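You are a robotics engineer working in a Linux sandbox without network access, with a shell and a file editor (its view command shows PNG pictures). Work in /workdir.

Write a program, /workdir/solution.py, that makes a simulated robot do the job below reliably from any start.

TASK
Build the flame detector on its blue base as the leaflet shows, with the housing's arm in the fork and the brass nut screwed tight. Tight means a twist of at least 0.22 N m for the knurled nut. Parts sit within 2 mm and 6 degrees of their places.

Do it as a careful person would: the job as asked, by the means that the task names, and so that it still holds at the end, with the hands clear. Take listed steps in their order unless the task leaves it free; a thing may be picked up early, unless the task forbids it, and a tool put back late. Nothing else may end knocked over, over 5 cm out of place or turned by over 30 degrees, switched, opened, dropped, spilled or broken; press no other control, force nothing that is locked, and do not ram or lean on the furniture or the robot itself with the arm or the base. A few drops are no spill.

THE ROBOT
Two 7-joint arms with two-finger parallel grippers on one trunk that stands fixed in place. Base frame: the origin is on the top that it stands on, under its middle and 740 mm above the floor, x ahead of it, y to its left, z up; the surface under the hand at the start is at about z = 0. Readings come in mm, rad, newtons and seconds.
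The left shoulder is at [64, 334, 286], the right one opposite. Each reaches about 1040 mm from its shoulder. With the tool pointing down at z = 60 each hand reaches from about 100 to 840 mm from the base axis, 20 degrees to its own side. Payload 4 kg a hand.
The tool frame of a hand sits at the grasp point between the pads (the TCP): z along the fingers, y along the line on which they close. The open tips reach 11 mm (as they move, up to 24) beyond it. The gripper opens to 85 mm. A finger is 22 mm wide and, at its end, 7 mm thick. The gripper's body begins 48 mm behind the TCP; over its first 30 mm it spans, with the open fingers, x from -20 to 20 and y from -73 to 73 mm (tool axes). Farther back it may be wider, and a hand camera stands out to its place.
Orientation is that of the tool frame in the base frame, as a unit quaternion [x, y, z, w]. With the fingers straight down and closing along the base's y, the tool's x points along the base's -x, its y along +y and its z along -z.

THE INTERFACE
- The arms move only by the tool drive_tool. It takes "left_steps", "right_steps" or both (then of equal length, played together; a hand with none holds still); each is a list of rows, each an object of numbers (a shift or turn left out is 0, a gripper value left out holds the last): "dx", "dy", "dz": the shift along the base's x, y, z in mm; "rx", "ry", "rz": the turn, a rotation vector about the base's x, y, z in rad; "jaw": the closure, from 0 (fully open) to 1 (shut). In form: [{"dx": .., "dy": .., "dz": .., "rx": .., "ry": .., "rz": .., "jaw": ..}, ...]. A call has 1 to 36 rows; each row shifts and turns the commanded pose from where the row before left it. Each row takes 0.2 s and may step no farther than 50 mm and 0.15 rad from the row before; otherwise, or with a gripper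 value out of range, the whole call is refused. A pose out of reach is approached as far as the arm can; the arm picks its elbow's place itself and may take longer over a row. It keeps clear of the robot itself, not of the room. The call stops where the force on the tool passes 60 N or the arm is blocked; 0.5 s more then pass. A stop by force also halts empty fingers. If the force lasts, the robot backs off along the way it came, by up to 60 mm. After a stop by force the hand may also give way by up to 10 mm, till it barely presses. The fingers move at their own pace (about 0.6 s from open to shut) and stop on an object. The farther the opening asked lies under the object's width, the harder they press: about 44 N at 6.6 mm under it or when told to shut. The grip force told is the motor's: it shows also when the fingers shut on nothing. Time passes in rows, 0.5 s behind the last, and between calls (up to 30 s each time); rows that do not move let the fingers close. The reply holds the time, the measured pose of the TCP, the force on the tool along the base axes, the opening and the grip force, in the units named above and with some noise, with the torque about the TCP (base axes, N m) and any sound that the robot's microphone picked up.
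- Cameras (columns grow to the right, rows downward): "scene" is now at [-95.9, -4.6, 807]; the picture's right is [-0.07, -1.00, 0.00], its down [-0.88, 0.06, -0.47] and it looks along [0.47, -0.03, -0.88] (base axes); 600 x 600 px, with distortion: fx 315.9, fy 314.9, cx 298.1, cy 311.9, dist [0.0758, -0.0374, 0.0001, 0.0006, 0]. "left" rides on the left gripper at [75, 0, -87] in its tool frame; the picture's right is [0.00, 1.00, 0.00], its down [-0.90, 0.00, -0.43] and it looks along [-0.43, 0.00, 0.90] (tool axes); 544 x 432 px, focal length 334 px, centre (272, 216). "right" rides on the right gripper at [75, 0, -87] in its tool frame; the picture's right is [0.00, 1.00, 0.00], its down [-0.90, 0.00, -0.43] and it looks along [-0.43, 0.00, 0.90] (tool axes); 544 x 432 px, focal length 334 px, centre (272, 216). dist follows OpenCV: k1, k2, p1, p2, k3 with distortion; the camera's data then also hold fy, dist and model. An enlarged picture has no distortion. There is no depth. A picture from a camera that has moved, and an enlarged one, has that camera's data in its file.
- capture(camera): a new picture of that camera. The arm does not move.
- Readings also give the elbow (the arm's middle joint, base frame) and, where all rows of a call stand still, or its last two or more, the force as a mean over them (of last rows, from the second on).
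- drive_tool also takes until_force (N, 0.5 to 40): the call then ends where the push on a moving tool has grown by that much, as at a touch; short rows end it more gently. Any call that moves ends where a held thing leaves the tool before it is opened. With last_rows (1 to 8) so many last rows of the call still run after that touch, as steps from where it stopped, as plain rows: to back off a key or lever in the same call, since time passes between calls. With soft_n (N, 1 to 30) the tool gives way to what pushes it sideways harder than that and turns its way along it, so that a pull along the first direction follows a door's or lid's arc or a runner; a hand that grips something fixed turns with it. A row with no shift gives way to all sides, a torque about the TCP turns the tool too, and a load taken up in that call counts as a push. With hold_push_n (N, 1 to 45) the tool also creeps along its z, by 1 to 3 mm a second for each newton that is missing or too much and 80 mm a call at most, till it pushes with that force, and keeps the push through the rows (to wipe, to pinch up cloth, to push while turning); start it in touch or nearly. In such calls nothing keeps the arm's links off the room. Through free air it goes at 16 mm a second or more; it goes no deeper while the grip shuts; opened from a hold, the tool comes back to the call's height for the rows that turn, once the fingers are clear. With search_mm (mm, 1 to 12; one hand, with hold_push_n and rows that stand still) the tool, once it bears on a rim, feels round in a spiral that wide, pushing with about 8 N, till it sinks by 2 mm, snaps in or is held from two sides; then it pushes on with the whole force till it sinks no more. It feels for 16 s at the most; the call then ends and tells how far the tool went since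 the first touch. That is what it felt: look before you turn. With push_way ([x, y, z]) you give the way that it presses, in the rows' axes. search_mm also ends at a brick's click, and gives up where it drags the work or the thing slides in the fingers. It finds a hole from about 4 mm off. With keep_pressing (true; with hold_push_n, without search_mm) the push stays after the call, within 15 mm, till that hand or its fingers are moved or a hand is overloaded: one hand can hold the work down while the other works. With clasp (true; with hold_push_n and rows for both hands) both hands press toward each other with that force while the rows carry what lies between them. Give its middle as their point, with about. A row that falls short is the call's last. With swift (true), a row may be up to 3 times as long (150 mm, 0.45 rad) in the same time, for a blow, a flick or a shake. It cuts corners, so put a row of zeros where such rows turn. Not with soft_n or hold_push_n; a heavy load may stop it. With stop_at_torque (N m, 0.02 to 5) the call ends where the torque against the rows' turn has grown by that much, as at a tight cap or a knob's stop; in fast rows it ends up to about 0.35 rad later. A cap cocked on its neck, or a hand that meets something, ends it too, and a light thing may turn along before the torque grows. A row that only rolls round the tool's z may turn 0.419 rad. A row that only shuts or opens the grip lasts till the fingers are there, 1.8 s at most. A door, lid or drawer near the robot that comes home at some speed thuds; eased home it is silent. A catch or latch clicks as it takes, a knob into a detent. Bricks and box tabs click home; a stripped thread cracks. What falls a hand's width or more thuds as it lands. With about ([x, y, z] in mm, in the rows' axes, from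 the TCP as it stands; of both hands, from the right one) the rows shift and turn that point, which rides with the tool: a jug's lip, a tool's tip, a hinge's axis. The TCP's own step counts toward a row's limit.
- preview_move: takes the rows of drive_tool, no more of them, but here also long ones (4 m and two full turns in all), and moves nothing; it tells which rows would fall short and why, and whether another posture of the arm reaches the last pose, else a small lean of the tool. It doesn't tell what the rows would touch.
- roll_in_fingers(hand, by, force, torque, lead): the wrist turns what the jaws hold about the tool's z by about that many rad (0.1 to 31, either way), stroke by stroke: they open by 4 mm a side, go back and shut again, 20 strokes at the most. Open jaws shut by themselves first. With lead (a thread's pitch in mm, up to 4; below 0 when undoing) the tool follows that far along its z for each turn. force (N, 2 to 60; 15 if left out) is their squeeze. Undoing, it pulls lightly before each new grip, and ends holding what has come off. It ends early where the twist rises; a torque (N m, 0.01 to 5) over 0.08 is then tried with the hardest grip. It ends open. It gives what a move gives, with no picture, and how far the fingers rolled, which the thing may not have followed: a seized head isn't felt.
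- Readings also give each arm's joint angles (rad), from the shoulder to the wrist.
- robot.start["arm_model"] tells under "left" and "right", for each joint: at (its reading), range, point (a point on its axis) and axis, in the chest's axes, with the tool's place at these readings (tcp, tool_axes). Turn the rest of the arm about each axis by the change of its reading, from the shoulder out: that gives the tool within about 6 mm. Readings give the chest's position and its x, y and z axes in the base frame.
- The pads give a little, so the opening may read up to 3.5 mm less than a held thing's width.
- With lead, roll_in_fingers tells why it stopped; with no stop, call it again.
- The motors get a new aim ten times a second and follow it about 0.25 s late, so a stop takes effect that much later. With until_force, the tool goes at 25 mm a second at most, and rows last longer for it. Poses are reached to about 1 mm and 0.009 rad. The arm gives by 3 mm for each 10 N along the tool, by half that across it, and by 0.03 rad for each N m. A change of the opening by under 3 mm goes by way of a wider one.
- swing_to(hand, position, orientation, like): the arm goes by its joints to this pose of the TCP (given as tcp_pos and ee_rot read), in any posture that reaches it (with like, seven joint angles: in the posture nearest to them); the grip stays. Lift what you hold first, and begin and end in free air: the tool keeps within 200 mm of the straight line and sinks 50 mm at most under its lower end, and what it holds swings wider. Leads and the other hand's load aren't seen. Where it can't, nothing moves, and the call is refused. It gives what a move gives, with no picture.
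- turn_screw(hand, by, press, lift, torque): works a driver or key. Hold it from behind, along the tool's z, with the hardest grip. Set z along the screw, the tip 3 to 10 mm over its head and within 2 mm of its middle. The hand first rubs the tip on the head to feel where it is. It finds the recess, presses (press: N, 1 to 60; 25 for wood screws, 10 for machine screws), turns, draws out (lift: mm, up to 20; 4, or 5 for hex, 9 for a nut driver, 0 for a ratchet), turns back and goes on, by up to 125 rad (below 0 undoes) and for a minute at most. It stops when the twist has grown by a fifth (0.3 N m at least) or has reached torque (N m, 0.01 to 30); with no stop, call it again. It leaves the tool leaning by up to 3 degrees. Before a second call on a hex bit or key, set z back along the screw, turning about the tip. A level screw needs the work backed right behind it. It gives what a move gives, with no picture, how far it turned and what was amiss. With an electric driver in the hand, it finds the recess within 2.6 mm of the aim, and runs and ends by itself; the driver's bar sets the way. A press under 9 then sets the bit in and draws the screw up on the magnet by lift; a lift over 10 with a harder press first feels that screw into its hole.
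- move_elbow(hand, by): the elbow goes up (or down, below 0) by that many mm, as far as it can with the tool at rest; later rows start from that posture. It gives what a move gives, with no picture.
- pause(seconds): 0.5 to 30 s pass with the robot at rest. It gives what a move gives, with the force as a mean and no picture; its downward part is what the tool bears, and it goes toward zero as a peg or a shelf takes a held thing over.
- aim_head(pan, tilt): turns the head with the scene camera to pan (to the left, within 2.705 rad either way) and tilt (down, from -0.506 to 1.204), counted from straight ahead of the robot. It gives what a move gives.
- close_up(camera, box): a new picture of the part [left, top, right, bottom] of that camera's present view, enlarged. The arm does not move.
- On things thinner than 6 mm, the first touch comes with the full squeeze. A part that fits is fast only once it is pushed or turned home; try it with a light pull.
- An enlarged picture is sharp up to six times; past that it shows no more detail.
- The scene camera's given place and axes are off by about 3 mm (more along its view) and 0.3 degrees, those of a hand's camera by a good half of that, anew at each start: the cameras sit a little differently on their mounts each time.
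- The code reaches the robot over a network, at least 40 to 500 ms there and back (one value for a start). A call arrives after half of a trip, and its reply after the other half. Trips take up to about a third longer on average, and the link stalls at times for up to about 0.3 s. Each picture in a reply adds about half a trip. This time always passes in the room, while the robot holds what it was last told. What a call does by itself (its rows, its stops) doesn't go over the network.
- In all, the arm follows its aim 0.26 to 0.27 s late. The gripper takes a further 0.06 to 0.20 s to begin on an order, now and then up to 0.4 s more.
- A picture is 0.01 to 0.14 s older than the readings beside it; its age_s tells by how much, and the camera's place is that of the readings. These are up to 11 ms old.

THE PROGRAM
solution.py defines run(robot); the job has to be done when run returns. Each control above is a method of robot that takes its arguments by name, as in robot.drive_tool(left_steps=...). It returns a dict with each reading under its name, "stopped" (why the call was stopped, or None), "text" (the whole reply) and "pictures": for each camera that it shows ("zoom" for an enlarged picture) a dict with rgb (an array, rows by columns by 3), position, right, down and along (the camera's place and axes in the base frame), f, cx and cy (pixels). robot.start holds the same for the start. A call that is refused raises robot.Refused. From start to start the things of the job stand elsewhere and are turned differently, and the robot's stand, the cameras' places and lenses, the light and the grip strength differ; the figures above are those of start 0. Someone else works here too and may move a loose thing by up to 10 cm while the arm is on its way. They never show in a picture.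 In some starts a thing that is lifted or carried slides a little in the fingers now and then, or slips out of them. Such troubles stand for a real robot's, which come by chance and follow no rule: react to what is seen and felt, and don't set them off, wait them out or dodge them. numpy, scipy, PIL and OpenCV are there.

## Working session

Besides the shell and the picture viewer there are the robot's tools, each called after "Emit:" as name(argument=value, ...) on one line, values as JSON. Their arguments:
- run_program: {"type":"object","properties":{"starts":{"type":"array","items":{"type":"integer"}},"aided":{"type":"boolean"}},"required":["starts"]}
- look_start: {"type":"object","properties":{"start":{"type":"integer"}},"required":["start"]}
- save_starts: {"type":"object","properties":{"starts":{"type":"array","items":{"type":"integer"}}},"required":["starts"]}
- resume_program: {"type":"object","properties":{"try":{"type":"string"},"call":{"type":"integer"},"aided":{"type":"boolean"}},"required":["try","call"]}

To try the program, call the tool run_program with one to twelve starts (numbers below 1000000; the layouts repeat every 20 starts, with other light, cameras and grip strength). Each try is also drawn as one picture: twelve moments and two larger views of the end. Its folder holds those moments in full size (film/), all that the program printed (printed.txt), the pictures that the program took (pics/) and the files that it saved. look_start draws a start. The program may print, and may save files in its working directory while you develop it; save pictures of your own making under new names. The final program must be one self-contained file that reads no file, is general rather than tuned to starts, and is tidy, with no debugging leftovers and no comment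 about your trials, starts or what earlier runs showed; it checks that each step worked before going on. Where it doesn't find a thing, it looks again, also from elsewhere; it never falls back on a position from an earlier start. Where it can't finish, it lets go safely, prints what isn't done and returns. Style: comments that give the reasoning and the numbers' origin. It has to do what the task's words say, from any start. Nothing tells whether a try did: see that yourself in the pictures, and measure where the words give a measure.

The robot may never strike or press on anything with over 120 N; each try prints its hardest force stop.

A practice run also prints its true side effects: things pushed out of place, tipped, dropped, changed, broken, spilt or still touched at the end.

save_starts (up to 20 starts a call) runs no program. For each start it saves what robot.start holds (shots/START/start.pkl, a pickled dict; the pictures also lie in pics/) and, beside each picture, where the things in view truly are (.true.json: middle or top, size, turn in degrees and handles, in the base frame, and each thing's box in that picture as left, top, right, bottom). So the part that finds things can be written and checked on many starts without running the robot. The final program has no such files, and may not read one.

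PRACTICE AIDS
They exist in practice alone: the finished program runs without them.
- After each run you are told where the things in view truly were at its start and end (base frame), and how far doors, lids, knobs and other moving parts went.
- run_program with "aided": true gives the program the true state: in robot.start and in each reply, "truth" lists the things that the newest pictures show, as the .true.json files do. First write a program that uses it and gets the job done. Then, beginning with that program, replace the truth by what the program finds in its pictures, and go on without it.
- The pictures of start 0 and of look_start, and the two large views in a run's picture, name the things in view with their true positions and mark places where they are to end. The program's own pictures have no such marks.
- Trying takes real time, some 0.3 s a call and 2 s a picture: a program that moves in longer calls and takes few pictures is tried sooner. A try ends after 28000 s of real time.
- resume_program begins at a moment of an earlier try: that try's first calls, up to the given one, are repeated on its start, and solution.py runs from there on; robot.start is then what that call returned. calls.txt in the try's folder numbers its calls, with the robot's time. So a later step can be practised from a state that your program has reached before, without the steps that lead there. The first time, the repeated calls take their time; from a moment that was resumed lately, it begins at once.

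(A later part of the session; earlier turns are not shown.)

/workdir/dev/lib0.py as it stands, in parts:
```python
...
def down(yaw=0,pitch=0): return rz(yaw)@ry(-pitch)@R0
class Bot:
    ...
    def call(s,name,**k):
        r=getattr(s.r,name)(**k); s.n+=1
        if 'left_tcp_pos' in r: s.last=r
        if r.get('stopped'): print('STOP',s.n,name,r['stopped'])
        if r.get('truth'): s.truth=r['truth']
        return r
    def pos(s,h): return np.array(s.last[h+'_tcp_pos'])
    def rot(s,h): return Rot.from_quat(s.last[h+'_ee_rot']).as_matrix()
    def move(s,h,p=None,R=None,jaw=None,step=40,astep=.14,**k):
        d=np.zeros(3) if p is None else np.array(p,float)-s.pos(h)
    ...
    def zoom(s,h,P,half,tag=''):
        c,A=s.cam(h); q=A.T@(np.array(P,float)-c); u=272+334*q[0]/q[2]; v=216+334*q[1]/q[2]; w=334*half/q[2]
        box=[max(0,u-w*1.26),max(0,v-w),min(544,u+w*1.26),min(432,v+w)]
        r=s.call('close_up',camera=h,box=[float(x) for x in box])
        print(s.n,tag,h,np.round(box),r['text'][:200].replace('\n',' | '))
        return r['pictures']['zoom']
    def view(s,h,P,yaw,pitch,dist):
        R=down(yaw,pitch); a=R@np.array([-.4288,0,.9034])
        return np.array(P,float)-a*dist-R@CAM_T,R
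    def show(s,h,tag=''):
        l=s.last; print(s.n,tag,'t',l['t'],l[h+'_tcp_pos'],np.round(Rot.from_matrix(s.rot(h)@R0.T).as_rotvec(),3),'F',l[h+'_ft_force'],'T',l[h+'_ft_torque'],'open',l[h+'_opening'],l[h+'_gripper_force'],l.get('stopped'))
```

```bash
cd /workdir; cat > dev/geom.py <<'EOF'
import numpy as np, cv2
from scipy.spatial.transform import Rotation as Rot

def pose(R=np.eye(3), p=(0, 0, 0)):
    T = np.eye(4); T[:3, :3] = R; T[:3, 3] = p
    return T
def turn(v): return Rot.from_rotvec(np.asarray(v, float)).as_matrix()
def rz(a): return turn((0, 0, a))
def inv(T): return pose(T[:3, :3].T, -T[:3, :3].T @ T[:3, 3])
def apply(T, P): return np.asarray(P, float) @ T[:3, :3].T + T[:3, 3]
def twist(x): return pose(turn(x[3:]), x[:3])
def unit(v): return v / np.linalg.norm(v, axis=-1, keepdims=True)

def line(a, b, gap):
    a, b = np.asarray(a, float), np.asarray(b, float)
    n = max(1, int(round(np.linalg.norm(b - a) / gap)))
    return a + np.outer((np.arange(n) + .5) / n, b - a), np.tile(unit(b - a), (n, 1))

class Round:
    def __init__(self, profile, at=np.eye(4), soft=()):
        self.rz, self.at, self.back, self.soft = np.array(profile, float), at, inv(at), soft
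        self.z0 = self.rz[:, 1].min()
        cells = np.round((self.rz - (0, self.z0)) * 10).astype(np.int32) + (0, 1)
        self.solid = np.zeros(cells.max(0)[::-1] + 2, np.uint8)
        cv2.fillPoly(self.solid, [cells], 1)
    def holds(self, P):
        P = apply(self.back, P)
        r = np.minimum(np.hypot(P[..., 0], P[..., 1]) * 10 + .5, self.solid.shape[1] - 1).astype(int)
        z = np.clip((P[..., 2] - self.z0) * 10 + 1.5, 0, self.solid.shape[0] - 1).astype(int)
        return self.solid[z, r] > 0
    def edges(self, eye, gap):
        eye = apply(self.back, eye); out = []
        for i, ((r, z), (r2, z2)) in enumerate(zip(self.rz, np.roll(self.rz, -1, 0))):
            if r > 0 and i not in self.soft:
                a = np.linspace(0, 2 * np.pi, max(8, int(2 * np.pi * r / gap)), endpoint=False)
                c, s = np.cos(a), np.sin(a)
                out.append((np.c_[r * c, r * s, z + 0 * a], np.c_[-s, c, 0 * a]))
            if z2 - z > 1.4 and r + r2 > 0:
                k = (r + (r2 - r) / (z2 - z) * (eye[2] - z)) / max(np.hypot(*eye[:2]), 1e-6)
                if abs(k) < .98:
                    for a in np.arctan2(eye[1], eye[0]) + np.arccos(k) * np.array([-1, 1]):
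                        c, s = np.cos(a), np.sin(a)
                        out.append(line((r * c, r * s, z), (r2 * c, r2 * s, z2), gap))
        return [(apply(self.at, P), D @ self.at[:3, :3].T) for P, D in out]

class Prism:
    def __init__(self, corners, z0, z1, at=np.eye(4)):
        self.xy, self.z0, self.z1, self.at, self.back = np.array(corners, float), z0, z1, at, inv(at)
        side = np.roll(self.xy, -1, 0) - self.xy
        self.normals = unit(np.c_[side[:, 1], -side[:, 0]])
        self.reach = (self.normals * self.xy).sum(1)
    def holds(self, P):
        P = apply(self.back, P)
        inside = (P[..., 2] > self.z0) & (P[..., 2] < self.z1)
        for (a, b), d in zip(self.normals, self.reach):
            inside &= a * P[..., 0] + b * P[..., 1] < d
        return inside
    def edges(self, eye, gap):
        out = []
        for a, b in zip(self.xy, np.roll(self.xy, -1, 0)):
            out += [line((*a, z), (*b, z), gap) for z in (self.z0, self.z1)]
            out.append(line((*a, self.z0), (*a, self.z1), gap))
        return [(apply(self.at, P), D @ self.at[:3, :3].T) for P, D in out]

def block(x0, x1, y0, y1, z0, z1, at=np.eye(4)):
    return Prism([(x0, y0), (x1, y0), (x1, y1), (x0, y1)], z0, z1, at)

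RAY = 0.45 + np.cumsum(np.r_[0, np.linspace(.4, 2.6, 44)])
def visible(pieces, eye, gap):
    out = [e for piece in pieces for e in piece.edges(eye, gap)]
    P, D = (np.vstack(x) for x in zip(*out))
    ID = np.concatenate([np.full(len(e[0]), i) for i, e in enumerate(out)])
    way = unit(eye - P)
    S = P[:, None] + way[:, None] * RAY[:, None]
    hidden = np.zeros(len(P), bool)
    for piece in pieces:
        hidden |= piece.holds(S).any(1)
    return P[~hidden], D[~hidden], ID[~hidden]

class View:
    def __init__(self, pic, fix=np.eye(4)):
        self.rgb = pic['rgb']
        R = np.array([pic['right'], pic['down'], pic['along']], float).T
        u, _, vt = np.linalg.svd(R)
        self.given = pose(u @ vt, pic['position'])
        self.T = self.given @ fix
        self.f, self.c = pic['f'], np.array([pic['cx'], pic['cy']])
    def project(self, P):
        q = apply(inv(self.T), P)
        return self.c + self.f * q[..., :2] / q[..., 2:]
EOF
cat > dev/util.py <<'EOF'
import json, numpy as np, cv2
from PIL import Image
def load(f):
    f=f.replace('.png','')
    d=json.load(open(f+'.json')); d['rgb']=np.array(Image.open(f+'.png').convert('RGB')); return d
def tile(ims,cols,out):
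    h=max(i.shape[0] for i in ims); w=max(i.shape[1] for i in ims)
    W=np.zeros((h*((len(ims)+cols-1)//cols),w*cols,3),np.uint8)
    for k,i in enumerate(ims): W[k//cols*h:k//cols*h+i.shape[0],k%cols*w:k%cols*w+i.shape[1]]=i
    Image.fromarray(W).save(out)
EOF
cat > dev/meas.py <<'EOF'
import sys; sys.path.insert(0,'/workdir/dev')
from geom import *; from util import *
from scipy.optimize import least_squares
from scipy.ndimage import map_coordinates, gaussian_filter1d
def rod(r,z0,z1,at=np.eye(4)): return Round([(0,z0),(r,z0),(r,z1),(0,z1)],at)
def hexagon(af): return [(af/2/np.cos(np.pi/6)*np.cos(a),af/2/np.cos(np.pi/6)*np.sin(a)) for a in np.radians(30+60*np.arange(6))]
SIDE=lambda z: pose(turn((0,np.pi/2,0)),(0,0,z))
def base(p):
    g=type('g',(),p)
    return [block(-70,70,-55,55,0,g.pl), block(-g.bw,g.bw,-g.bw,g.bw,g.pl,g.bz),
      Round([(0,g.bz),(g.R,g.bz),(g.R,g.dz-g.dc),(g.R-g.dc,g.dz),(g.r,g.dz),(g.r,g.tz-g.bc),(g.r-g.bc,g.tz),(g.h+g.hc,g.tz),(g.h,g.tz-g.hc),(g.h,g.tz-14),(0,g.tz-14)]),
      *[Round([(0,g.pl),(g.pr,g.pl),(g.pr,66-g.pc),(g.pt,66),(0,66)],pose(p=(g.px,s*g.py,0))) for s in (-1,1)],
      *[Round([(g.si,g.pl),(g.so,g.pl),(g.so,g.pl+g.sz),(g.si,g.pl+g.sz)],pose(p=(a*g.sx,b*g.sy,0)),soft=(0,1)) for a in (-1,1) for b in (-1,1)],
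      block(-g.lx,g.lx,g.ly0,g.ly1,g.pl,g.pl+.1)]
def jet(p):
    g=type('g',(),p)
    return [Round([(0,0),(g.sr-.5,0),(g.sr,.5),(g.sr,g.h0),(0,g.h0)]),Prism(hexagon(g.af),g.h0,g.h1),Round([(0,g.h1),(g.nr,g.h1),(g.nr,g.cz),(g.tr,g.H),(0,g.H)],soft=(2,))]
def ring(p):
    g=type('g',(),p)
    return [Round([(g.r+g.ci,0),(g.R-g.co,0),(g.R,g.co),(g.R,g.H-g.co),(g.R-g.co,g.H),(g.r+g.ci,g.H),(g.r,g.H-g.ci),(g.r,g.ci)])]
def tube(p):
    g=type('g',(),p)
    return [Round([(g.r,0),(g.R-g.c,0),(g.R,g.c),(g.R,g.f0),(g.F,g.f0),(g.F,g.f1),(g.R,g.f1),(g.R,g.H-g.c),(g.R-g.c,g.H),(g.r,g.H)])]
def chim(p):
    g=type('g',(),p)
    return [Round([(g.r,0),(g.F,0),(g.F,g.f1),(g.R,g.f1),(g.R,g.H-g.c),(g.R-g.c,g.H),(g.r,g.H)])]+[block(g.t0,g.t1,-g.tw,g.tw,g.H,g.T,pose(rz(k*np.pi/2))) for k in range(4)]
def nut(p):
    g=type('g',(),p)
    return [Round([(17,0),(g.K,0),(g.K,g.H-g.c),(g.R,g.H),(g.r,g.H),(g.r,g.H-g.t),(17,g.H-g.t)],soft=(2,))]
def hous(p):
    g=type('g',(),p)
    return [Round([(11,0),(g.R-.5,0),(g.R,.5),(g.R,g.H-g.c),(g.R-g.c,g.H),(g.r+g.ci,g.H),(g.r,g.H-g.ci),(g.r,g.lz),(g.lr,g.lz),(g.lr,11),(11,11)]),
       Round([(0,16),(g.ar,16),(g.ar,g.al),(g.gr,g.al),(g.gr,g.gl),(0,g.gl)],SIDE(g.az))]
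def overlay(v,pieces,T,gap=1.):
    P,D,_=visible(pieces,apply(inv(T),v.T[:3,3]),gap); im=v.rgb.copy()
    im=np.clip((im/255.)**.7*255,0,255).astype(np.uint8)
    for u in v.project(apply(T,P)): cv2.circle(im,tuple(np.round((u-.5)*8).astype(int)),6,(255,0,0),-1,cv2.LINE_AA,3)
    return im
G=dict(base=dict(pl=10,bw=27,bz=22,R=26,dz=36,dc=.8,r=10.6,tz=46,bc=1.3,h=4,hc=1,pr=3,pc=2,pt=1.2,px=45,py=9,si=1.8,so=3.6,sz=.5,sx=60,sy=45,lx=50,ly0=-50,ly1=-36),
 jet=dict(sr=3.6,h0=13,h1=23,af=12,nr=3,cz=28,tr=1.3,H=35),ring=dict(R=11.5,r=6.2,co=.8,ci=.9,H=8),tube=dict(R=5.7,r=4,c=.8,f0=8,f1=10,F=10.7,H=36),
 chim=dict(r=7,F=15,f1=2.5,R=11,c=.6,H=23,T=29,t0=7.5,t1=10.7,tw=3),nut=dict(K=20.8,R=19.5,c=1,H=15,r=11.6,t=3),hous=dict(R=17,H=50,c=1,r=12,ci=1.2,lz=32,lr=7,ar=4.5,al=50,gr=2.7,gl=58,az=20))
if __name__=='__main__':
    d='runs/003_start0/pics/%03d_zoom'
    items=[('jet',(430,-246,0),5,(6,11)),('ring',(421,-157,0),0,(16,21)),('tube',(372,-9,0),0,(25,30)),('base',(244,19,0),-64,(35,41,42)),('hous',(278,225.5,8),-90,(50,55)),('nut',(350,165,8),0,(59,64)),('chim',(495,269,0),-117,(69,74))]
    ims=[]
    for n,p,y,ks in items:
        for k in ks:
            v=View(load(d%k)); ims.append(overlay(v,globals()[n](G[n]),pose(rz(np.radians(y)),p)))
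    tile([cv2.resize(i,None,fx=.75,fy=.75,interpolation=cv2.INTER_AREA) for i in ims],4,'m.png')
EOF
python3 dev/meas.py
```

```text
(no output)
```

View /workdir/m.png

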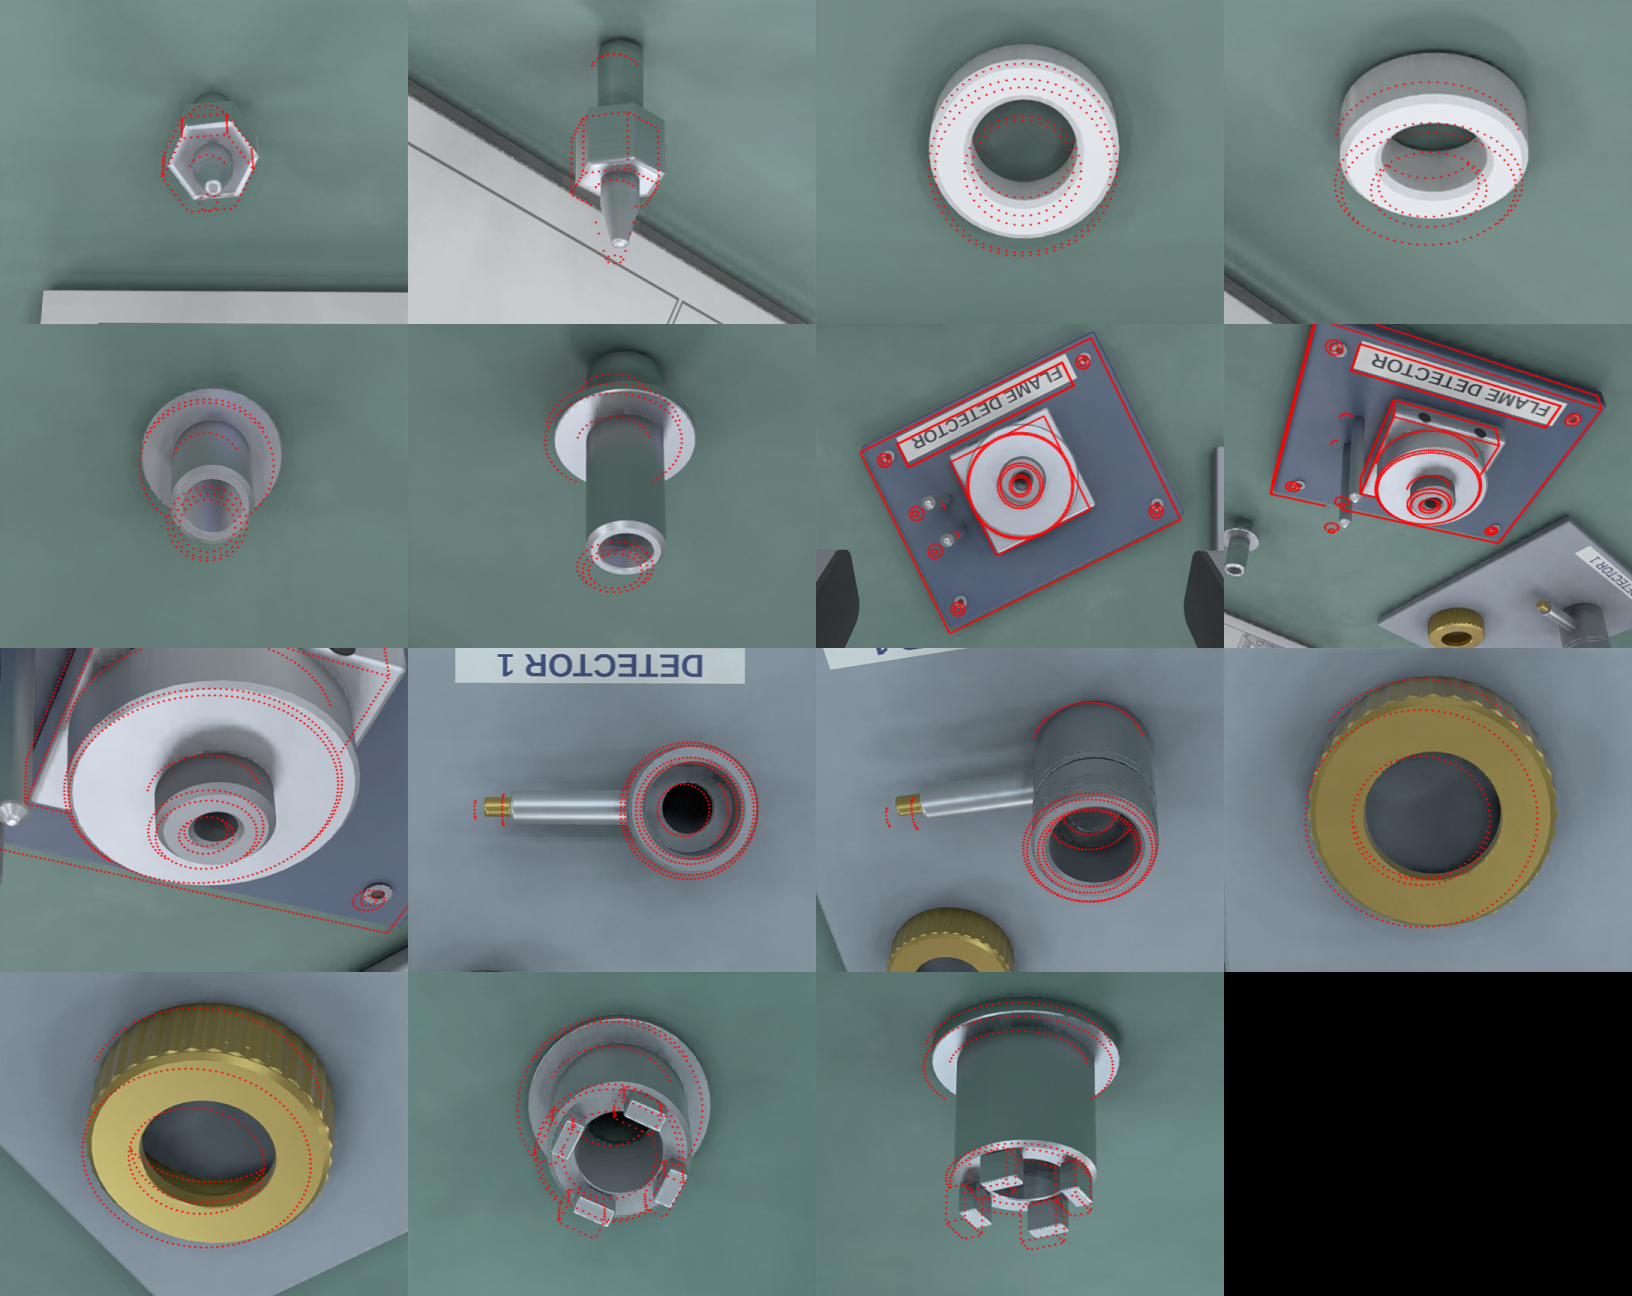

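```bash
cd /workdir; python3 - <<'EOF'
s=open('dev/geom.py').read()
s=s.replace("""        cv2.fillPoly(self.solid, [cells], 1)
""","""        cv2.fillPoly(self.solid, [cells], 1)
        self.solid = cv2.erode(self.solid, np.ones((3, 3), np.uint8))
""")
s=s.replace("""(P[..., 2] > self.z0) & (P[..., 2] < self.z1)""","""(P[..., 2] > self.z0 + .1) & (P[..., 2] < self.z1 - .1)""").replace("b * P[..., 1] < d\n","b * P[..., 1] < d - .1\n")
s+='''
    def gradients(self):
        if not hasattr(self, '_g'):
            im = cv2.GaussianBlur(np.log(self.rgb.astype(np.float32) + 25), (0, 0), 1.0)
            gx, gy = (cv2.Sobel(im, cv2.CV_32F, a, b, ksize=3) / 8 for a, b in ((1, 0), (0, 1)))
            self._g = gx, gy
            self.grain = max(.004, 2.5 * float(np.median(np.sqrt((gx ** 2 + gy ** 2).mean(2)))))
        return self._g
    def hits(self, uv, n, reach, keep=3):
        """Edges of the picture along the normal n of each point: their offsets and strengths."""
        gx, gy = self.gradients()
        d = np.arange(-np.ceil(reach) - 1, np.ceil(reach) + 2)
        t = n[:, ::-1] * (-1, 1)
        X = Y = 0
        for slide in (-1.5, 0, 1.5):
            at = (uv[:, None] + n[:, None] * d[:, None] + t[:, None] * slide - .5).astype(np.float32)
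            X = X + cv2.remap(gx, at, None, cv2.INTER_LINEAR) / 3
            Y = Y + cv2.remap(gy, at, None, cv2.INTER_LINEAR) / 3
        across = np.sqrt(((X * n[:, :1, None] + Y * n[:, 1:, None]) ** 2).mean(2))
        along = np.sqrt(((X * t[:, :1, None] + Y * t[:, 1:, None]) ** 2).mean(2))
        a, b, c = across[:, :-2], across[:, 1:-1], across[:, 2:]
        clean = np.maximum(b - 1.5 * along[:, 1:-1], 0)
        s = np.where((b > a) & (b >= c), clean ** 2 / (clean ** 2 + self.grain ** 2), 0)
        off = d[1:-1] + np.clip(.5 * (a - c) / np.minimum(a - 2 * b + c, -1e-9), -.5, .5)
        best = np.argsort(-s, 1)[:, :keep]
        return np.take_along_axis(off, best, 1), np.take_along_axis(s, best, 1)
'''
open('dev/geom.py','w').write(s)
EOF
cat > dev/meas2.py <<'EOF'
import sys; sys.path.insert(0,'/workdir/dev')
from meas import *
import pickle
def allpts(pieces,eye,gap):
    out=[e for piece in pieces for e in piece.edges(eye,gap)]
    return [np.vstack(x) for x in zip(*out)]
def vismask(pieces,eye,P):
    S=P[:,None]+unit(eye-P)[:,None]*RAY[:,None]; h=np.zeros(len(P),bool)
    for pc in pieces: h|=pc.holds(S).any(1)
    return ~h
def shift_search(v,pieces,T,R=45):
    P,D,_=visible(pieces,apply(inv(T),v.T[:3,3]),1.); uv=v.project(apply(T,P)); t=unit(v.project(apply(T,P+D*.05))-uv); n=t[:,::-1]*(1,-1)
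    off,s=v.hits(uv,n,R,8); best=(-1,0)
    for dx in range(-R,R+1,2):
        for dy in range(-R,R+1,2):
            sc=(s*np.exp(-(off-(n@(dx,dy))[:,None])**2/18)).max(1).sum()
            if sc>best[0]: best=(sc,(dx,dy))
    return np.array(best[1],float)
def joint(items,G,free,sched,fix0=None,verbose=True,prior=.6):
    """items: list of dict(name,T,views=[(view,cam)],dof) ; params: geometry, poses, camera fixes, per-view shifts"""
    keys=[('g',n,k) for n in free for k in free[n]]
    for i,it in enumerate(items):
        keys+=[('p',i,j) for j in it['dof']]
        for j in range(len(it['views'])): keys+=[('s',(i,j),a) for a in range(2)]
    cams=sorted({c for it in items for _,c in it['views']})
    keys+=[('c',c,j) for c in cams for j in range(6)]
    X={k:0. for k in keys}
    if fix0:
        for c in cams:
            for j in range(6): X['c',c,j]=fix0[c][j]
    for i,it in enumerate(items):
        for j,(v,c) in enumerate(it['views']):
            if it.get('search',1):
                if fix0: v.T=v.given@twist(np.array(fix0[c]))
                X['s',(i,j),0],X['s',(i,j),1]=shift_search(v,MOD[it['name']](G[it['name']]),it['T'])
    def state(X,i,j,eye=None):
        it=items[i]; v,c=it['views'][j]; n=it['name']
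        pcs=MOD[n]({k:G[n][k]+X.get(('g',n,k),0) for k in G[n]})
        T=it['T']@twist(np.array([X.get(('p',i,a),0) for a in range(6)]))
        v.T=v.given@twist(np.array([X['c',c,a] for a in range(6)]))
        if eye is None: eye=apply(inv(T),v.T[:3,3])
        P,D=allpts(pcs,eye,it.get('gap',1.013))
        uv=v.project(apply(T,P))+(X['s',(i,j),0],X['s',(i,j),1])
        return pcs,T,eye,P,D,uv
    for sig,shw in sched:
        rows=[]
        for i,it in enumerate(items):
            for j,(v,c) in enumerate(it['views']):
                pcs,T,eye,P,D,uv=state(X,i,j)
                m=vismask(pcs,eye,P)&(uv>3).all(1)&(uv<(np.array(v.rgb.shape[1::-1])-3)).all(1)
                t=unit(v.project(apply(T,P+D*.05))-v.project(apply(T,P)))[m]; n=t[:,::-1]*(1,-1)
                off,s=v.hits(uv[m],n,3*sig+1,4)
                J=np.zeros((m.sum(),len(keys)))
                for a,k in enumerate(keys):
                    if (k[0]=='g' and k[1]==it['name']) or (k[0]=='p' and k[1]==i) or (k[0]=='s' and k[1]==(i,j)) or (k[0]=='c' and k[1]==c):
                        for e in (1e-5,-1e-5):
                            Y=dict(X); Y[k]+=e; u2=state(Y,i,j,eye)[5]
                            if len(u2)==len(uv): J[:,a]=((u2-uv)[m]*n).sum(1)/e; break
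                rows.append((J,off,s))
        J,off,s=(np.vstack(x) for x in zip(*rows))
        pw=np.array([{'g':1/prior**2,'p':(1/2**2 if k[2] in(0,1,2) else 1/.05**2),'s':shw,'c':(1/1.5**2 if k[2] in (0,1,2) else 1/.003**2)}[k[0]] for k in keys])*10
        x0=np.array([X[k] for k in keys]); dx=np.zeros(len(keys))
        for _ in range(12):
            r=off-(J@dx)[:,None]; w=s*np.exp(-r**2/2/sig**2); w/=w.sum(1,keepdims=True)+.15
            W=w.sum(1)/sig**2; dx=np.linalg.solve(J.T@(J*W[:,None])+np.diag(pw),J.T@((w*off).sum(1)/sig**2)-pw*x0)
        for k,d in zip(keys,dx): X[k]+=d
        if verbose: print(sig,'rms',np.sqrt((w*r**2).sum()/w.sum()).round(2),'match',w.sum(1).mean().round(2))
    ims=[]
    for n in free: print(n,{k:round(float(G[n][k]+X.get(('g',n,k),0)),2) for k in G[n]})
    for c in cams: print(c,np.round([X['c',c,j] for j in range(6)],4).tolist())
    for i,it in enumerate(items):
        for j,(v,c) in enumerate(it['views']):
            pcs,T,eye,P,D,uv=state(X,i,j); v.c=v.c+(X['s',(i,j),0],X['s',(i,j),1]); ims.append(overlay(v,pcs,T))
        print(it['name'],T[:3,3].round(2),np.degrees(Rot.from_matrix(T[:3,:3]).as_rotvec()).round(2),[np.round([X['s',(i,j),a] for a in (0,1)],1).tolist() for j in range(len(it['views']))])
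    return X,ims
MOD=dict(base=base,jet=jet,ring=ring,tube=tube,chim=chim,nut=nut,hous=hous)
if __name__=='__main__':
    d='runs/003_start0/pics/%03d_zoom'
    L=[('jet',(430,-246,0),5,(6,11)),('ring',(421,-157,0),0,(16,21)),('tube',(372,-9,0),0,(25,30)),('base',(244,19,0),-64,(35,36,41,42)),('hous',(278,225.5,8),-90,(50,55)),('nut',(350,165,8),0,(59,64)),('chim',(495,269,0),-117,(69,74))]
    G['base'].update(px=41,lx=47,ly0=-50,ly1=-37,bw=28,R=26.5); G['hous'].update(al=51,gl=58.5)
    items=[dict(name=n,T=pose(rz(np.radians(y)),p),dof=(0,1,5) if n in('jet','base','hous','chim') else (0,1),views=[(View(load(d%k)),'r' if k<45 else 'l') for k in ks]) for n,p,y,ks in L]
    X,ims=joint(items,G,{n:list(G[n]) for n in G},[(5,1e-4),(4,1e-4),(3,1e-4),(3,1e-3),(2,1e-2),(2,.1),(1.5,.3),(1,.3),(1,.3)])
    tile([cv2.resize(i,None,fx=.75,fy=.75,interpolation=cv2.INTER_AREA) for i in ims],4,'m.png')
EOF
time python3 dev/meas2.py
```

```text
5 rms 3.64 match 0.87
4 rms 2.87 match 0.86
3 rms 2.1 match 0.84
3 rms 2.1 match 0.85
2 rms 1.32 match 0.82
2 rms 1.34 match 0.82
1.5 rms 1.01 match 0.8
1 rms 0.72 match 0.76
1 rms 0.71 match 0.76
base {'pl': 11.42, 'bw': 27.93, 'bz': 23.49, 'R': 27.19, 'dz': 37.03, 'dc': -0.01, 'r': 11.06, 'tz': 47.09, 'bc': 1.47, 'h': 4.03, 'hc': 1.03, 'pr': 2.97, 'pc': 3.1, 'pt': 1.26, 'px': 40.3, 'py': 8.85, 'si': 1.51, 'so': 3.26, 'sz': 1.36, 'sx': 58.57, 'sy': 43.58, 'lx': 50.5, 'ly0': -50.48, 'ly1': -36.14}
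jet {'sr': 3.61, 'h0': 13.66, 'h1': 23.34, 'af': 12.12, 'nr': 2.93, 'cz': 27.84, 'tr': 1.14, 'H': 34.66}
ring {'R': 11.53, 'r': 6.46, 'co': 0.8, 'ci': 0.81, 'H': 8.01}
tube {'R': 6.0, 'r': 4.87, 'c': 1.03, 'f0': 9.77, 'f1': 11.52, 'F': 11.01, 'H': 36.46}
chim {'r': 6.6, 'F': 14.95, 'f1': 2.61, 'R': 10.96, 'c': 0.79, 'H': 23.82, 'T': 28.69, 't0': 7.07, 't1': 9.9, 'tw': 2.89}
nut {'K': 21.33, 'R': 20.02, 'c': 1.0, 'H': 14.12, 'r': 11.74, 't': 3.25}
hous {'R': 16.54, 'H': 50.46, 'c': 1.0, 'r': 11.91, 'ci': 0.98, 'lz': 32.94, 'lr': 6.86, 'ar': 4.04, 'al': 49.53, 'gr': 2.59, 'gl': 57.32, 'az': 18.78}
l [-0.4308, 0.1629, -2.3292, -0.0018, -0.0008, -0.0013]
r [1.0252, 0.9372, 1.6654, -0.0047, -0.0033, -0.0052]
jet [ 429.75 -244.91    0.  ] [0.   0.   4.97] [[-0.5, 1.2], [1.2, -0.4]]
ring [ 420.46 -156.9     0.  ] [0. 0. 0.] [[3.5, 2.8], [-0.2, -6.0]]
tube [371.8   -7.43   0.  ] [0. 0. 0.] [[-4.1, -0.4], [2.2, 5.0]]
base [243.63  20.85   0.  ] [  0.     0.   -63.55] [[-1.3, -1.1], [-4.2, -3.0], [0.1, 0.4], [1.1, 0.3]]
hous [277.8  226.36   8.  ] [ -0.    -0.   -91.45] [[-0.9, 0.9], [0.4, -2.1]]
nut [350.26 166.21   8.  ] [0. 0. 0.] [[0.9, -0.1], [-0.6, 1.4]]
chim [494.88 269.91   0.  ] [  -0.     -0.   -116.75] [[0.1, 0.1], [0.2, -0.7]]
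real	0m11.573s
user	0m13.345s
sys	0m0.216s
```

View /workdir/m.png

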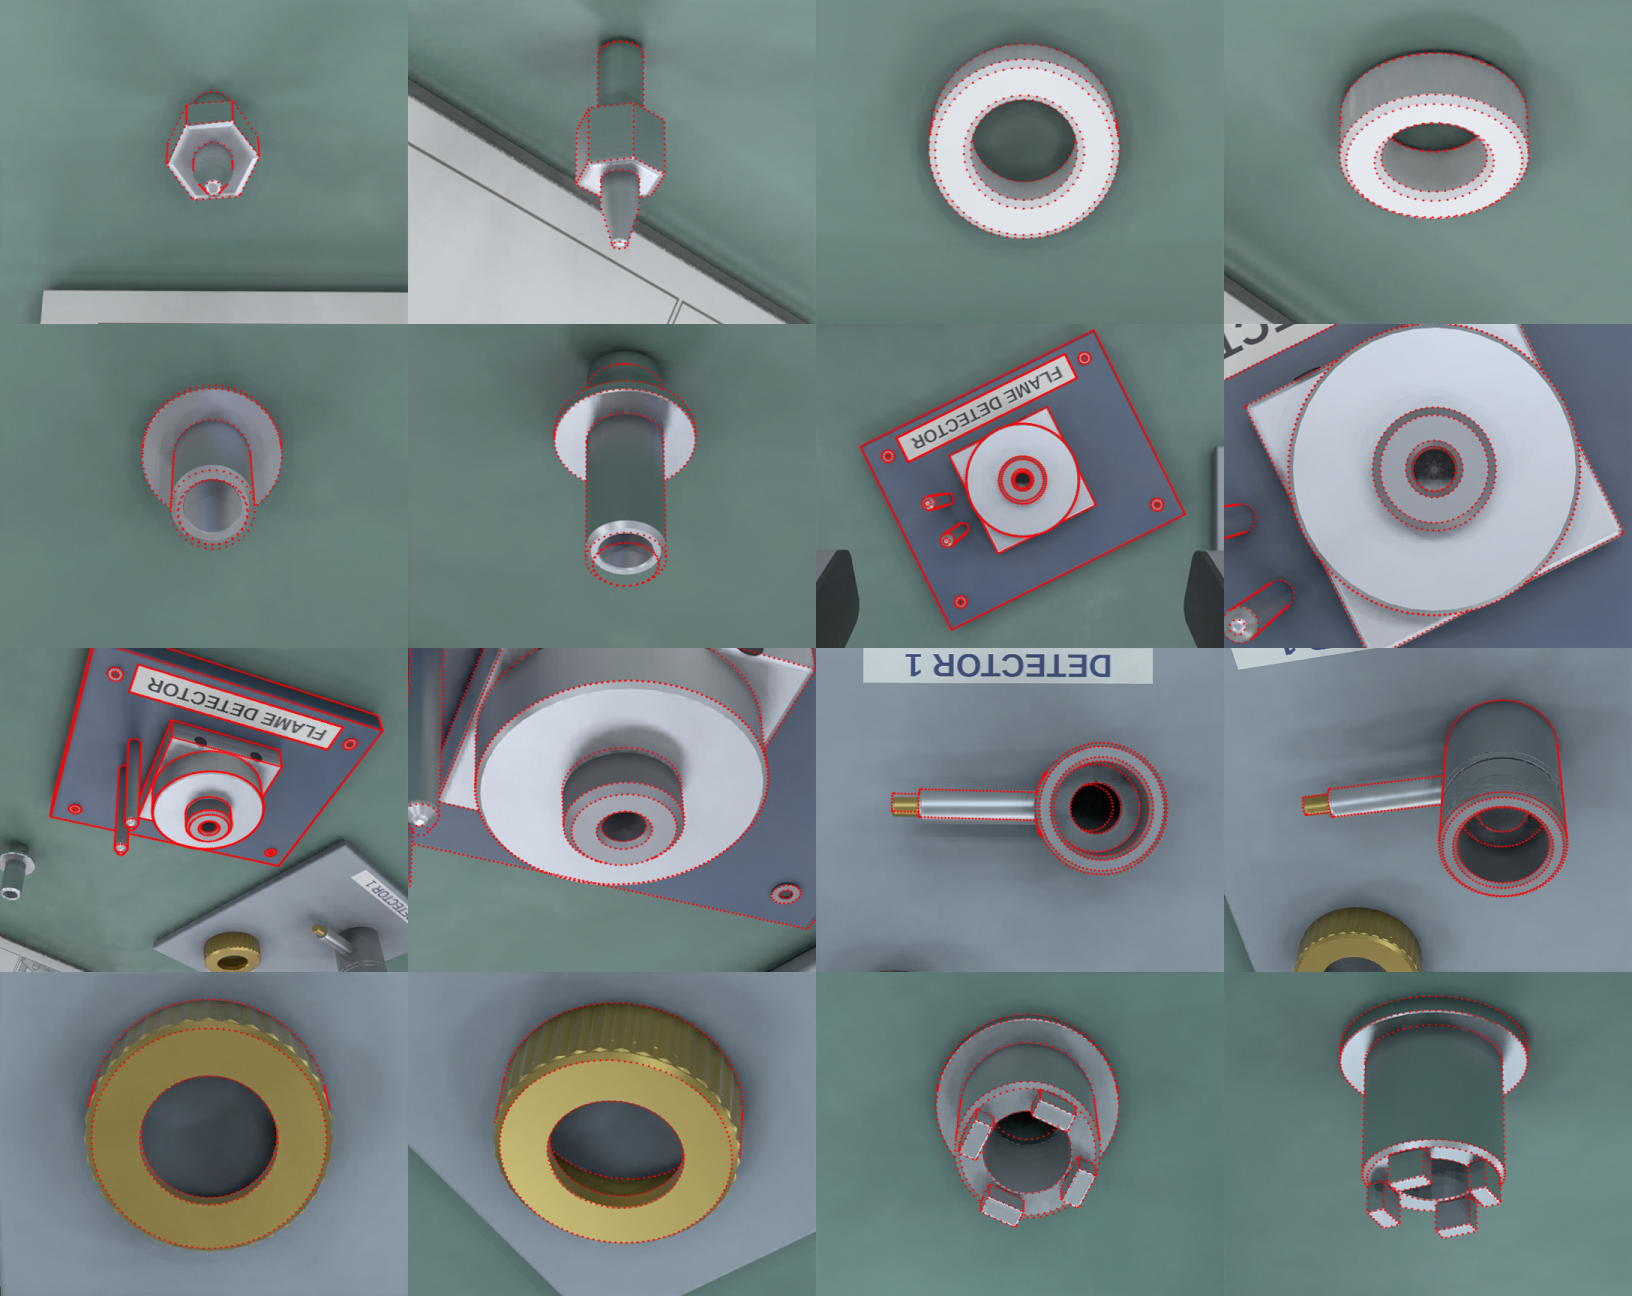

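```bash
cd /workdir; python3 - <<'EOF'
s=open('dev/lib0.py').read()
s=s.replace("""        if r.get('stopped'): print('STOP',s.n,name,r['stopped'])
""","""        if r.get('stopped'): print('STOP',s.n,name,r['stopped'])
        if name not in ('close_up','capture'):
            x=[l for l in r['text'].split('\\n') if not l.startswith(('t:','left_','right_','chest','head pan','left joints','right joints'))]
            if x: print('   TXT',s.n,name,' | '.join(x)[:600])
""")
s=s.replace("""        print(s.n,tag,h,np.round(box),r['text'][:200].replace('\\n',' | '))
""","""        s.log.append(dict(tag=tag,h=h,pic=r['pictures']['zoom'],last={k:v for k,v in s.last.items() if k not in('pictures','text')}))
        pickle.dump(s.log,open('log.pkl','wb'))
""")
open('dev/lib0.py','w').write(s)
EOF
cat > solution.py <<'EOF'
import sys; sys.path.insert(0,'/workdir/dev')
from lib0 import *
def jaw(w): return float(np.clip(1-w/85,0,1))
def run(robot):
    b=Bot(robot)
    b.move('right',[330,-330,300]); b.move('left',[330,330,300])
    B=[244,19,30]
    for h,sg in (('right',1),('left',-1)):
        for yaw,pitch,dist in ((0,0,240),(1.2*sg,0,240),(2.2*sg,0,240),(1.6*sg,.4,260),(-.7*sg,-.3,240)):
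            p,R=b.view(h,B,yaw,pitch,dist)
            b.move(h,p,R); b.show(h,'cal'); 
            b.zoom(h,B,85,'base'); b.zoom(h,[244,19,45],40,'base')
        b.move(h,[330,-330*sg,300],down())
    # fingers
    h='right'; b.move(h,[180,-120,150]); b.move(h,[420,-330,150])
    for w in (85,60,42,34,23,12,0):
        b.move(h,[380,-340,35],down(),jaw=jaw(w)); b.call('drive_tool',right_steps=[dict(jaw=jaw(w))]); 
        b.zoom(h,b.pos(h)-[0,0,10],50,'fing')
        b.call('drive_tool',right_steps=[dict(dz=-1)]*30,until_force=3); b.show(h,'touch w=%d'%w)
    b.move(h,[380,-340,150]); b.move(h,[330,-330,300])
    P=dict(jet=([430,-245.5,0],15,12,5-90,'right'),ring=([421,-157,0],3,23,0,'right'),tube=([372,-8.5,0],22,12,0,'right'),hous=([278,226,8],30,34,0,'left'),nut=([350,165.5,8],4,42,0,'left'),chim=([495,269.5,0],10,22,0,'left'))
    for n,(p,tz,w,yaw,h) in P.items():
        o='left' if h=='right' else 'right'; sg=1 if h=='right' else -1
        p=np.array(p,float); yaw=np.radians(yaw+60*(n=='jet'))
        if n=='hous': yaw=-np.pi/2
        b.move(o,[350,400*sg,300],down())
        b.move(h,[p[0]-20,p[1],200],down(yaw),jaw=jaw(w+16)); b.move(h,p+[0,0,90]); 
        g=p+[0,0,tz+24]; b.move(h,g,down(yaw),step=20); b.move(h,g,down(yaw)); b.show(h,n+' at')
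        b.call('drive_tool',**{h+'_steps':[dict(jaw=jaw(w-5))]}); b.show(h,n+' grip'); g=b.pos(h); Rg=b.rot(h)
        b.move(h,g+[0,0,100]); H=np.array([350,0,230]); b.move(h,H,down(sg*np.pi/2 if n!='hous' else 0)); b.show(h,n+' up')
        C=b.pos(h)+[0,0,-24-tz+(25 if n=='hous' else 12)]
        b.zoom(h,C,40 if n in('hous','nut') else 28,n+' own')
        for pitch in (1.13,1.75):
            q,R=b.view(o,C,-sg*np.pi/2,pitch,260); b.move(o,q,R); b.show(o,'side'); b.zoom(o,C,45 if n=='hous' else 28,n+' side')
        b.move(o,[350,400*sg,300],down())
        b.move(h,g+[0,0,100],Rg); b.move(h,g+[0,0,5],Rg); b.move(h,g,Rg,step=2); b.show(h,n+' back')
        b.call('drive_tool',**{h+'_steps':[dict(jaw=jaw(w+16))]}); b.move(h,g+[0,0,100]); b.move(h,[350,-400*sg,300],down())
    b.call('capture',camera='scene')
EOF
```

```text
(no output)
```

Emit:
run_program(starts=[0], aided=true)

```text
start 0: the program ran to its end; ended at 296 s after 187 calls; force stops 0; side effects: none; picture: runs/004_start0/film.png
truly, at the start (base frame, mm): detector base middle [244.0, 19.0, 33.0], turned -64.0 degrees; flame jet middle [430.0, -246.0, 18.0], turned 5.0 degrees; collector housing middle [278.0, 205.0, 33.0], turned -90.0 degrees; insulator ring middle [271.0, -351.0, 4.0], turned -82.0 degrees; collector tube middle [372.0, -9.0, 18.0], turned -6.0 degrees; insulator ring middle [421.0, -157.0, 4.0], turned -43.0 degrees; castle chimney middle [495.0, 269.0, 15.0], turned -117.0 degrees; knurled nut middle [350.0, 165.0, 16.0], turned -90.0 degrees; green wipes box middle [580.0, 385.0, 40.0], turned -82.0 degrees; flame detector leaflet middle [558.0, -65.0, 133.0], turned -90.0 degrees; detector small parts board middle [295.0, -178.0, 11.0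], turned -82.0 degrees; detector metal parts board middle [310.0, 200.0, 4.0], turned -90.0 degrees
truly, at the end (base frame, mm): detector base middle [244.0, 19.0, 33.0], turned -64.0 degrees; flame jet middle [431.0, -244.0, 18.0], turned 5.0 degrees; collector housing middle [278.0, 208.0, 33.0], turned -90.0 degrees; insulator ring middle [271.0, -351.0, 4.0], turned -82.0 degrees; collector tube middle [373.0, -9.0, 18.0], turned -5.0 degrees; insulator ring middle [400.0, -99.0, 4.0], turned -43.0 degrees; castle chimney middle [494.0, 269.0, 15.0], turned -117.0 degrees; knurled nut middle [351.0, 164.0, 16.0], turned -90.0 degrees; green wipes box middle [580.0, 385.0, 40.0], turned -82.0 degrees; purple glove carton middle [580.0, -385.0, 35.0], turned -96.0 degrees; detector metal parts board middle [310.0, 200.0, 4.0], turned -90.0 degrees; detector small parts board middle [295.0, -178.0, 11.0], turned -82.0 degrees; centrifuge stop key middle [451.0, 804.0, 166.0], slid to -0.0 (shut 0.0, open 2.0); flame detector leaflet middle [558.0, -65.0, 133.0], turned -90.0 degrees
truly, parts that move: centrifuge stop key slides from 0 (shut) to 2 (open) mm: -0 at the start, -0 to -0 on the way, -0 at the end
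XT 170 drive_tool hardest press of base, trunk or arm so far: 39 N | stops so far: 3
   TXT 171 drive_tool hardest press of base, trunk or arm so far: 39 N | stops so far: 3
171 chim at t 271.5 [494.9, 268.6, 34.6] [-0.002  0.     0.002] F [-0.6, -0.6, -0.2] T [-0.01, -0.03, 0.02] open 38.2 0.1 None
   TXT 172 drive_tool hardest press of base, trunk or arm so far: 39 N | stops so far: 3
172 chim grip t 272.5 [494.9, 268.9, 34.6] [0.006 0.    0.   ] F [-0.3, -0.6, -0.2] T [-0.01, -0.01, 0.03] open 22.1 25.5 None
   TXT 173 drive_tool hardest press of base, trunk or arm so far: 39 N | stops so far: 3
   TXT 174 drive_tool hardest press of base, trunk or arm so far: 39 N | stops so far: 3
174 chim up t 277.1 [351.1, 0.3, 228.6] [-0.009 -0.004 -1.574] F [0.5, 0.2, -0.4] T [0.04, -0.02, 0.03] open 22.1 25.6 None
   TXT 176 drive_tool hardest press of base, trunk or arm so far: 39 N | stops so far: 3
176 side t 281.0 [351.4, -148.6, 237.0] [ 0.892 -0.873  1.386] F [0.4, 0.3, -0.2] T [-0.01, -0.02, 0.02] open 27.5 0.1 None
STOP 178 drive_tool stopped in row 2 (right hand): the arm was blocked; the commanded pose is now the measured one
   TXT 178 drive_tool right hand out of reach, approached as far as the arm can: row 1 (row 1: joint 2, 3, 7 at its end (1 is at the shoulder); short by 12.0 mm and 0.087 rad) | the right upper arm leant on something, up to 41 N | hardest press of base, trunk or arm so far: 39 N | stops so far: 4 | stopped in row 2 (right hand): the arm was blocked; the commanded pose is now the measured one
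178 side t 282.1 [352.2, -150.7, 236.6] [ 0.883 -0.892  1.385] F [0.6, 0.5, 0.7] T [0.0, -0.02, 0.01] open 27.5 0.0 stopped in row 2 (right hand): the arm was blocked; the commanded pose is now the measured one
   TXT 180 drive_tool hardest press of base, trunk or arm so far: 39 N | stops so far: 4
   TXT 181 drive_tool hardest press of base, trunk or arm so far: 39 N | stops so far: 4
   TXT 182 drive_tool hardest press of base, trunk or arm so far: 39 N | stops so far: 4
   TXT 183 drive_tool hardest press of base, trunk or arm so far: 39 N | stops so far: 4
183 chim back t 291.4 [493.7, 268.8, 35.3] [0.008 0.002 0.002] F [-0.4, -0.3, -0.8] T [-0.05, 0.0, 0.0] open 22.1 25.3 None
   TXT 184 drive_tool hardest press of base, trunk or arm so far: 39 N | stops so far: 4
   TXT 185 drive_tool hardest press of base, trunk or arm so far: 39 N | stops so far: 4
   TXT 186 drive_tool hardest press of base, trunk or arm so far: 39 N | stops so far: 4
```

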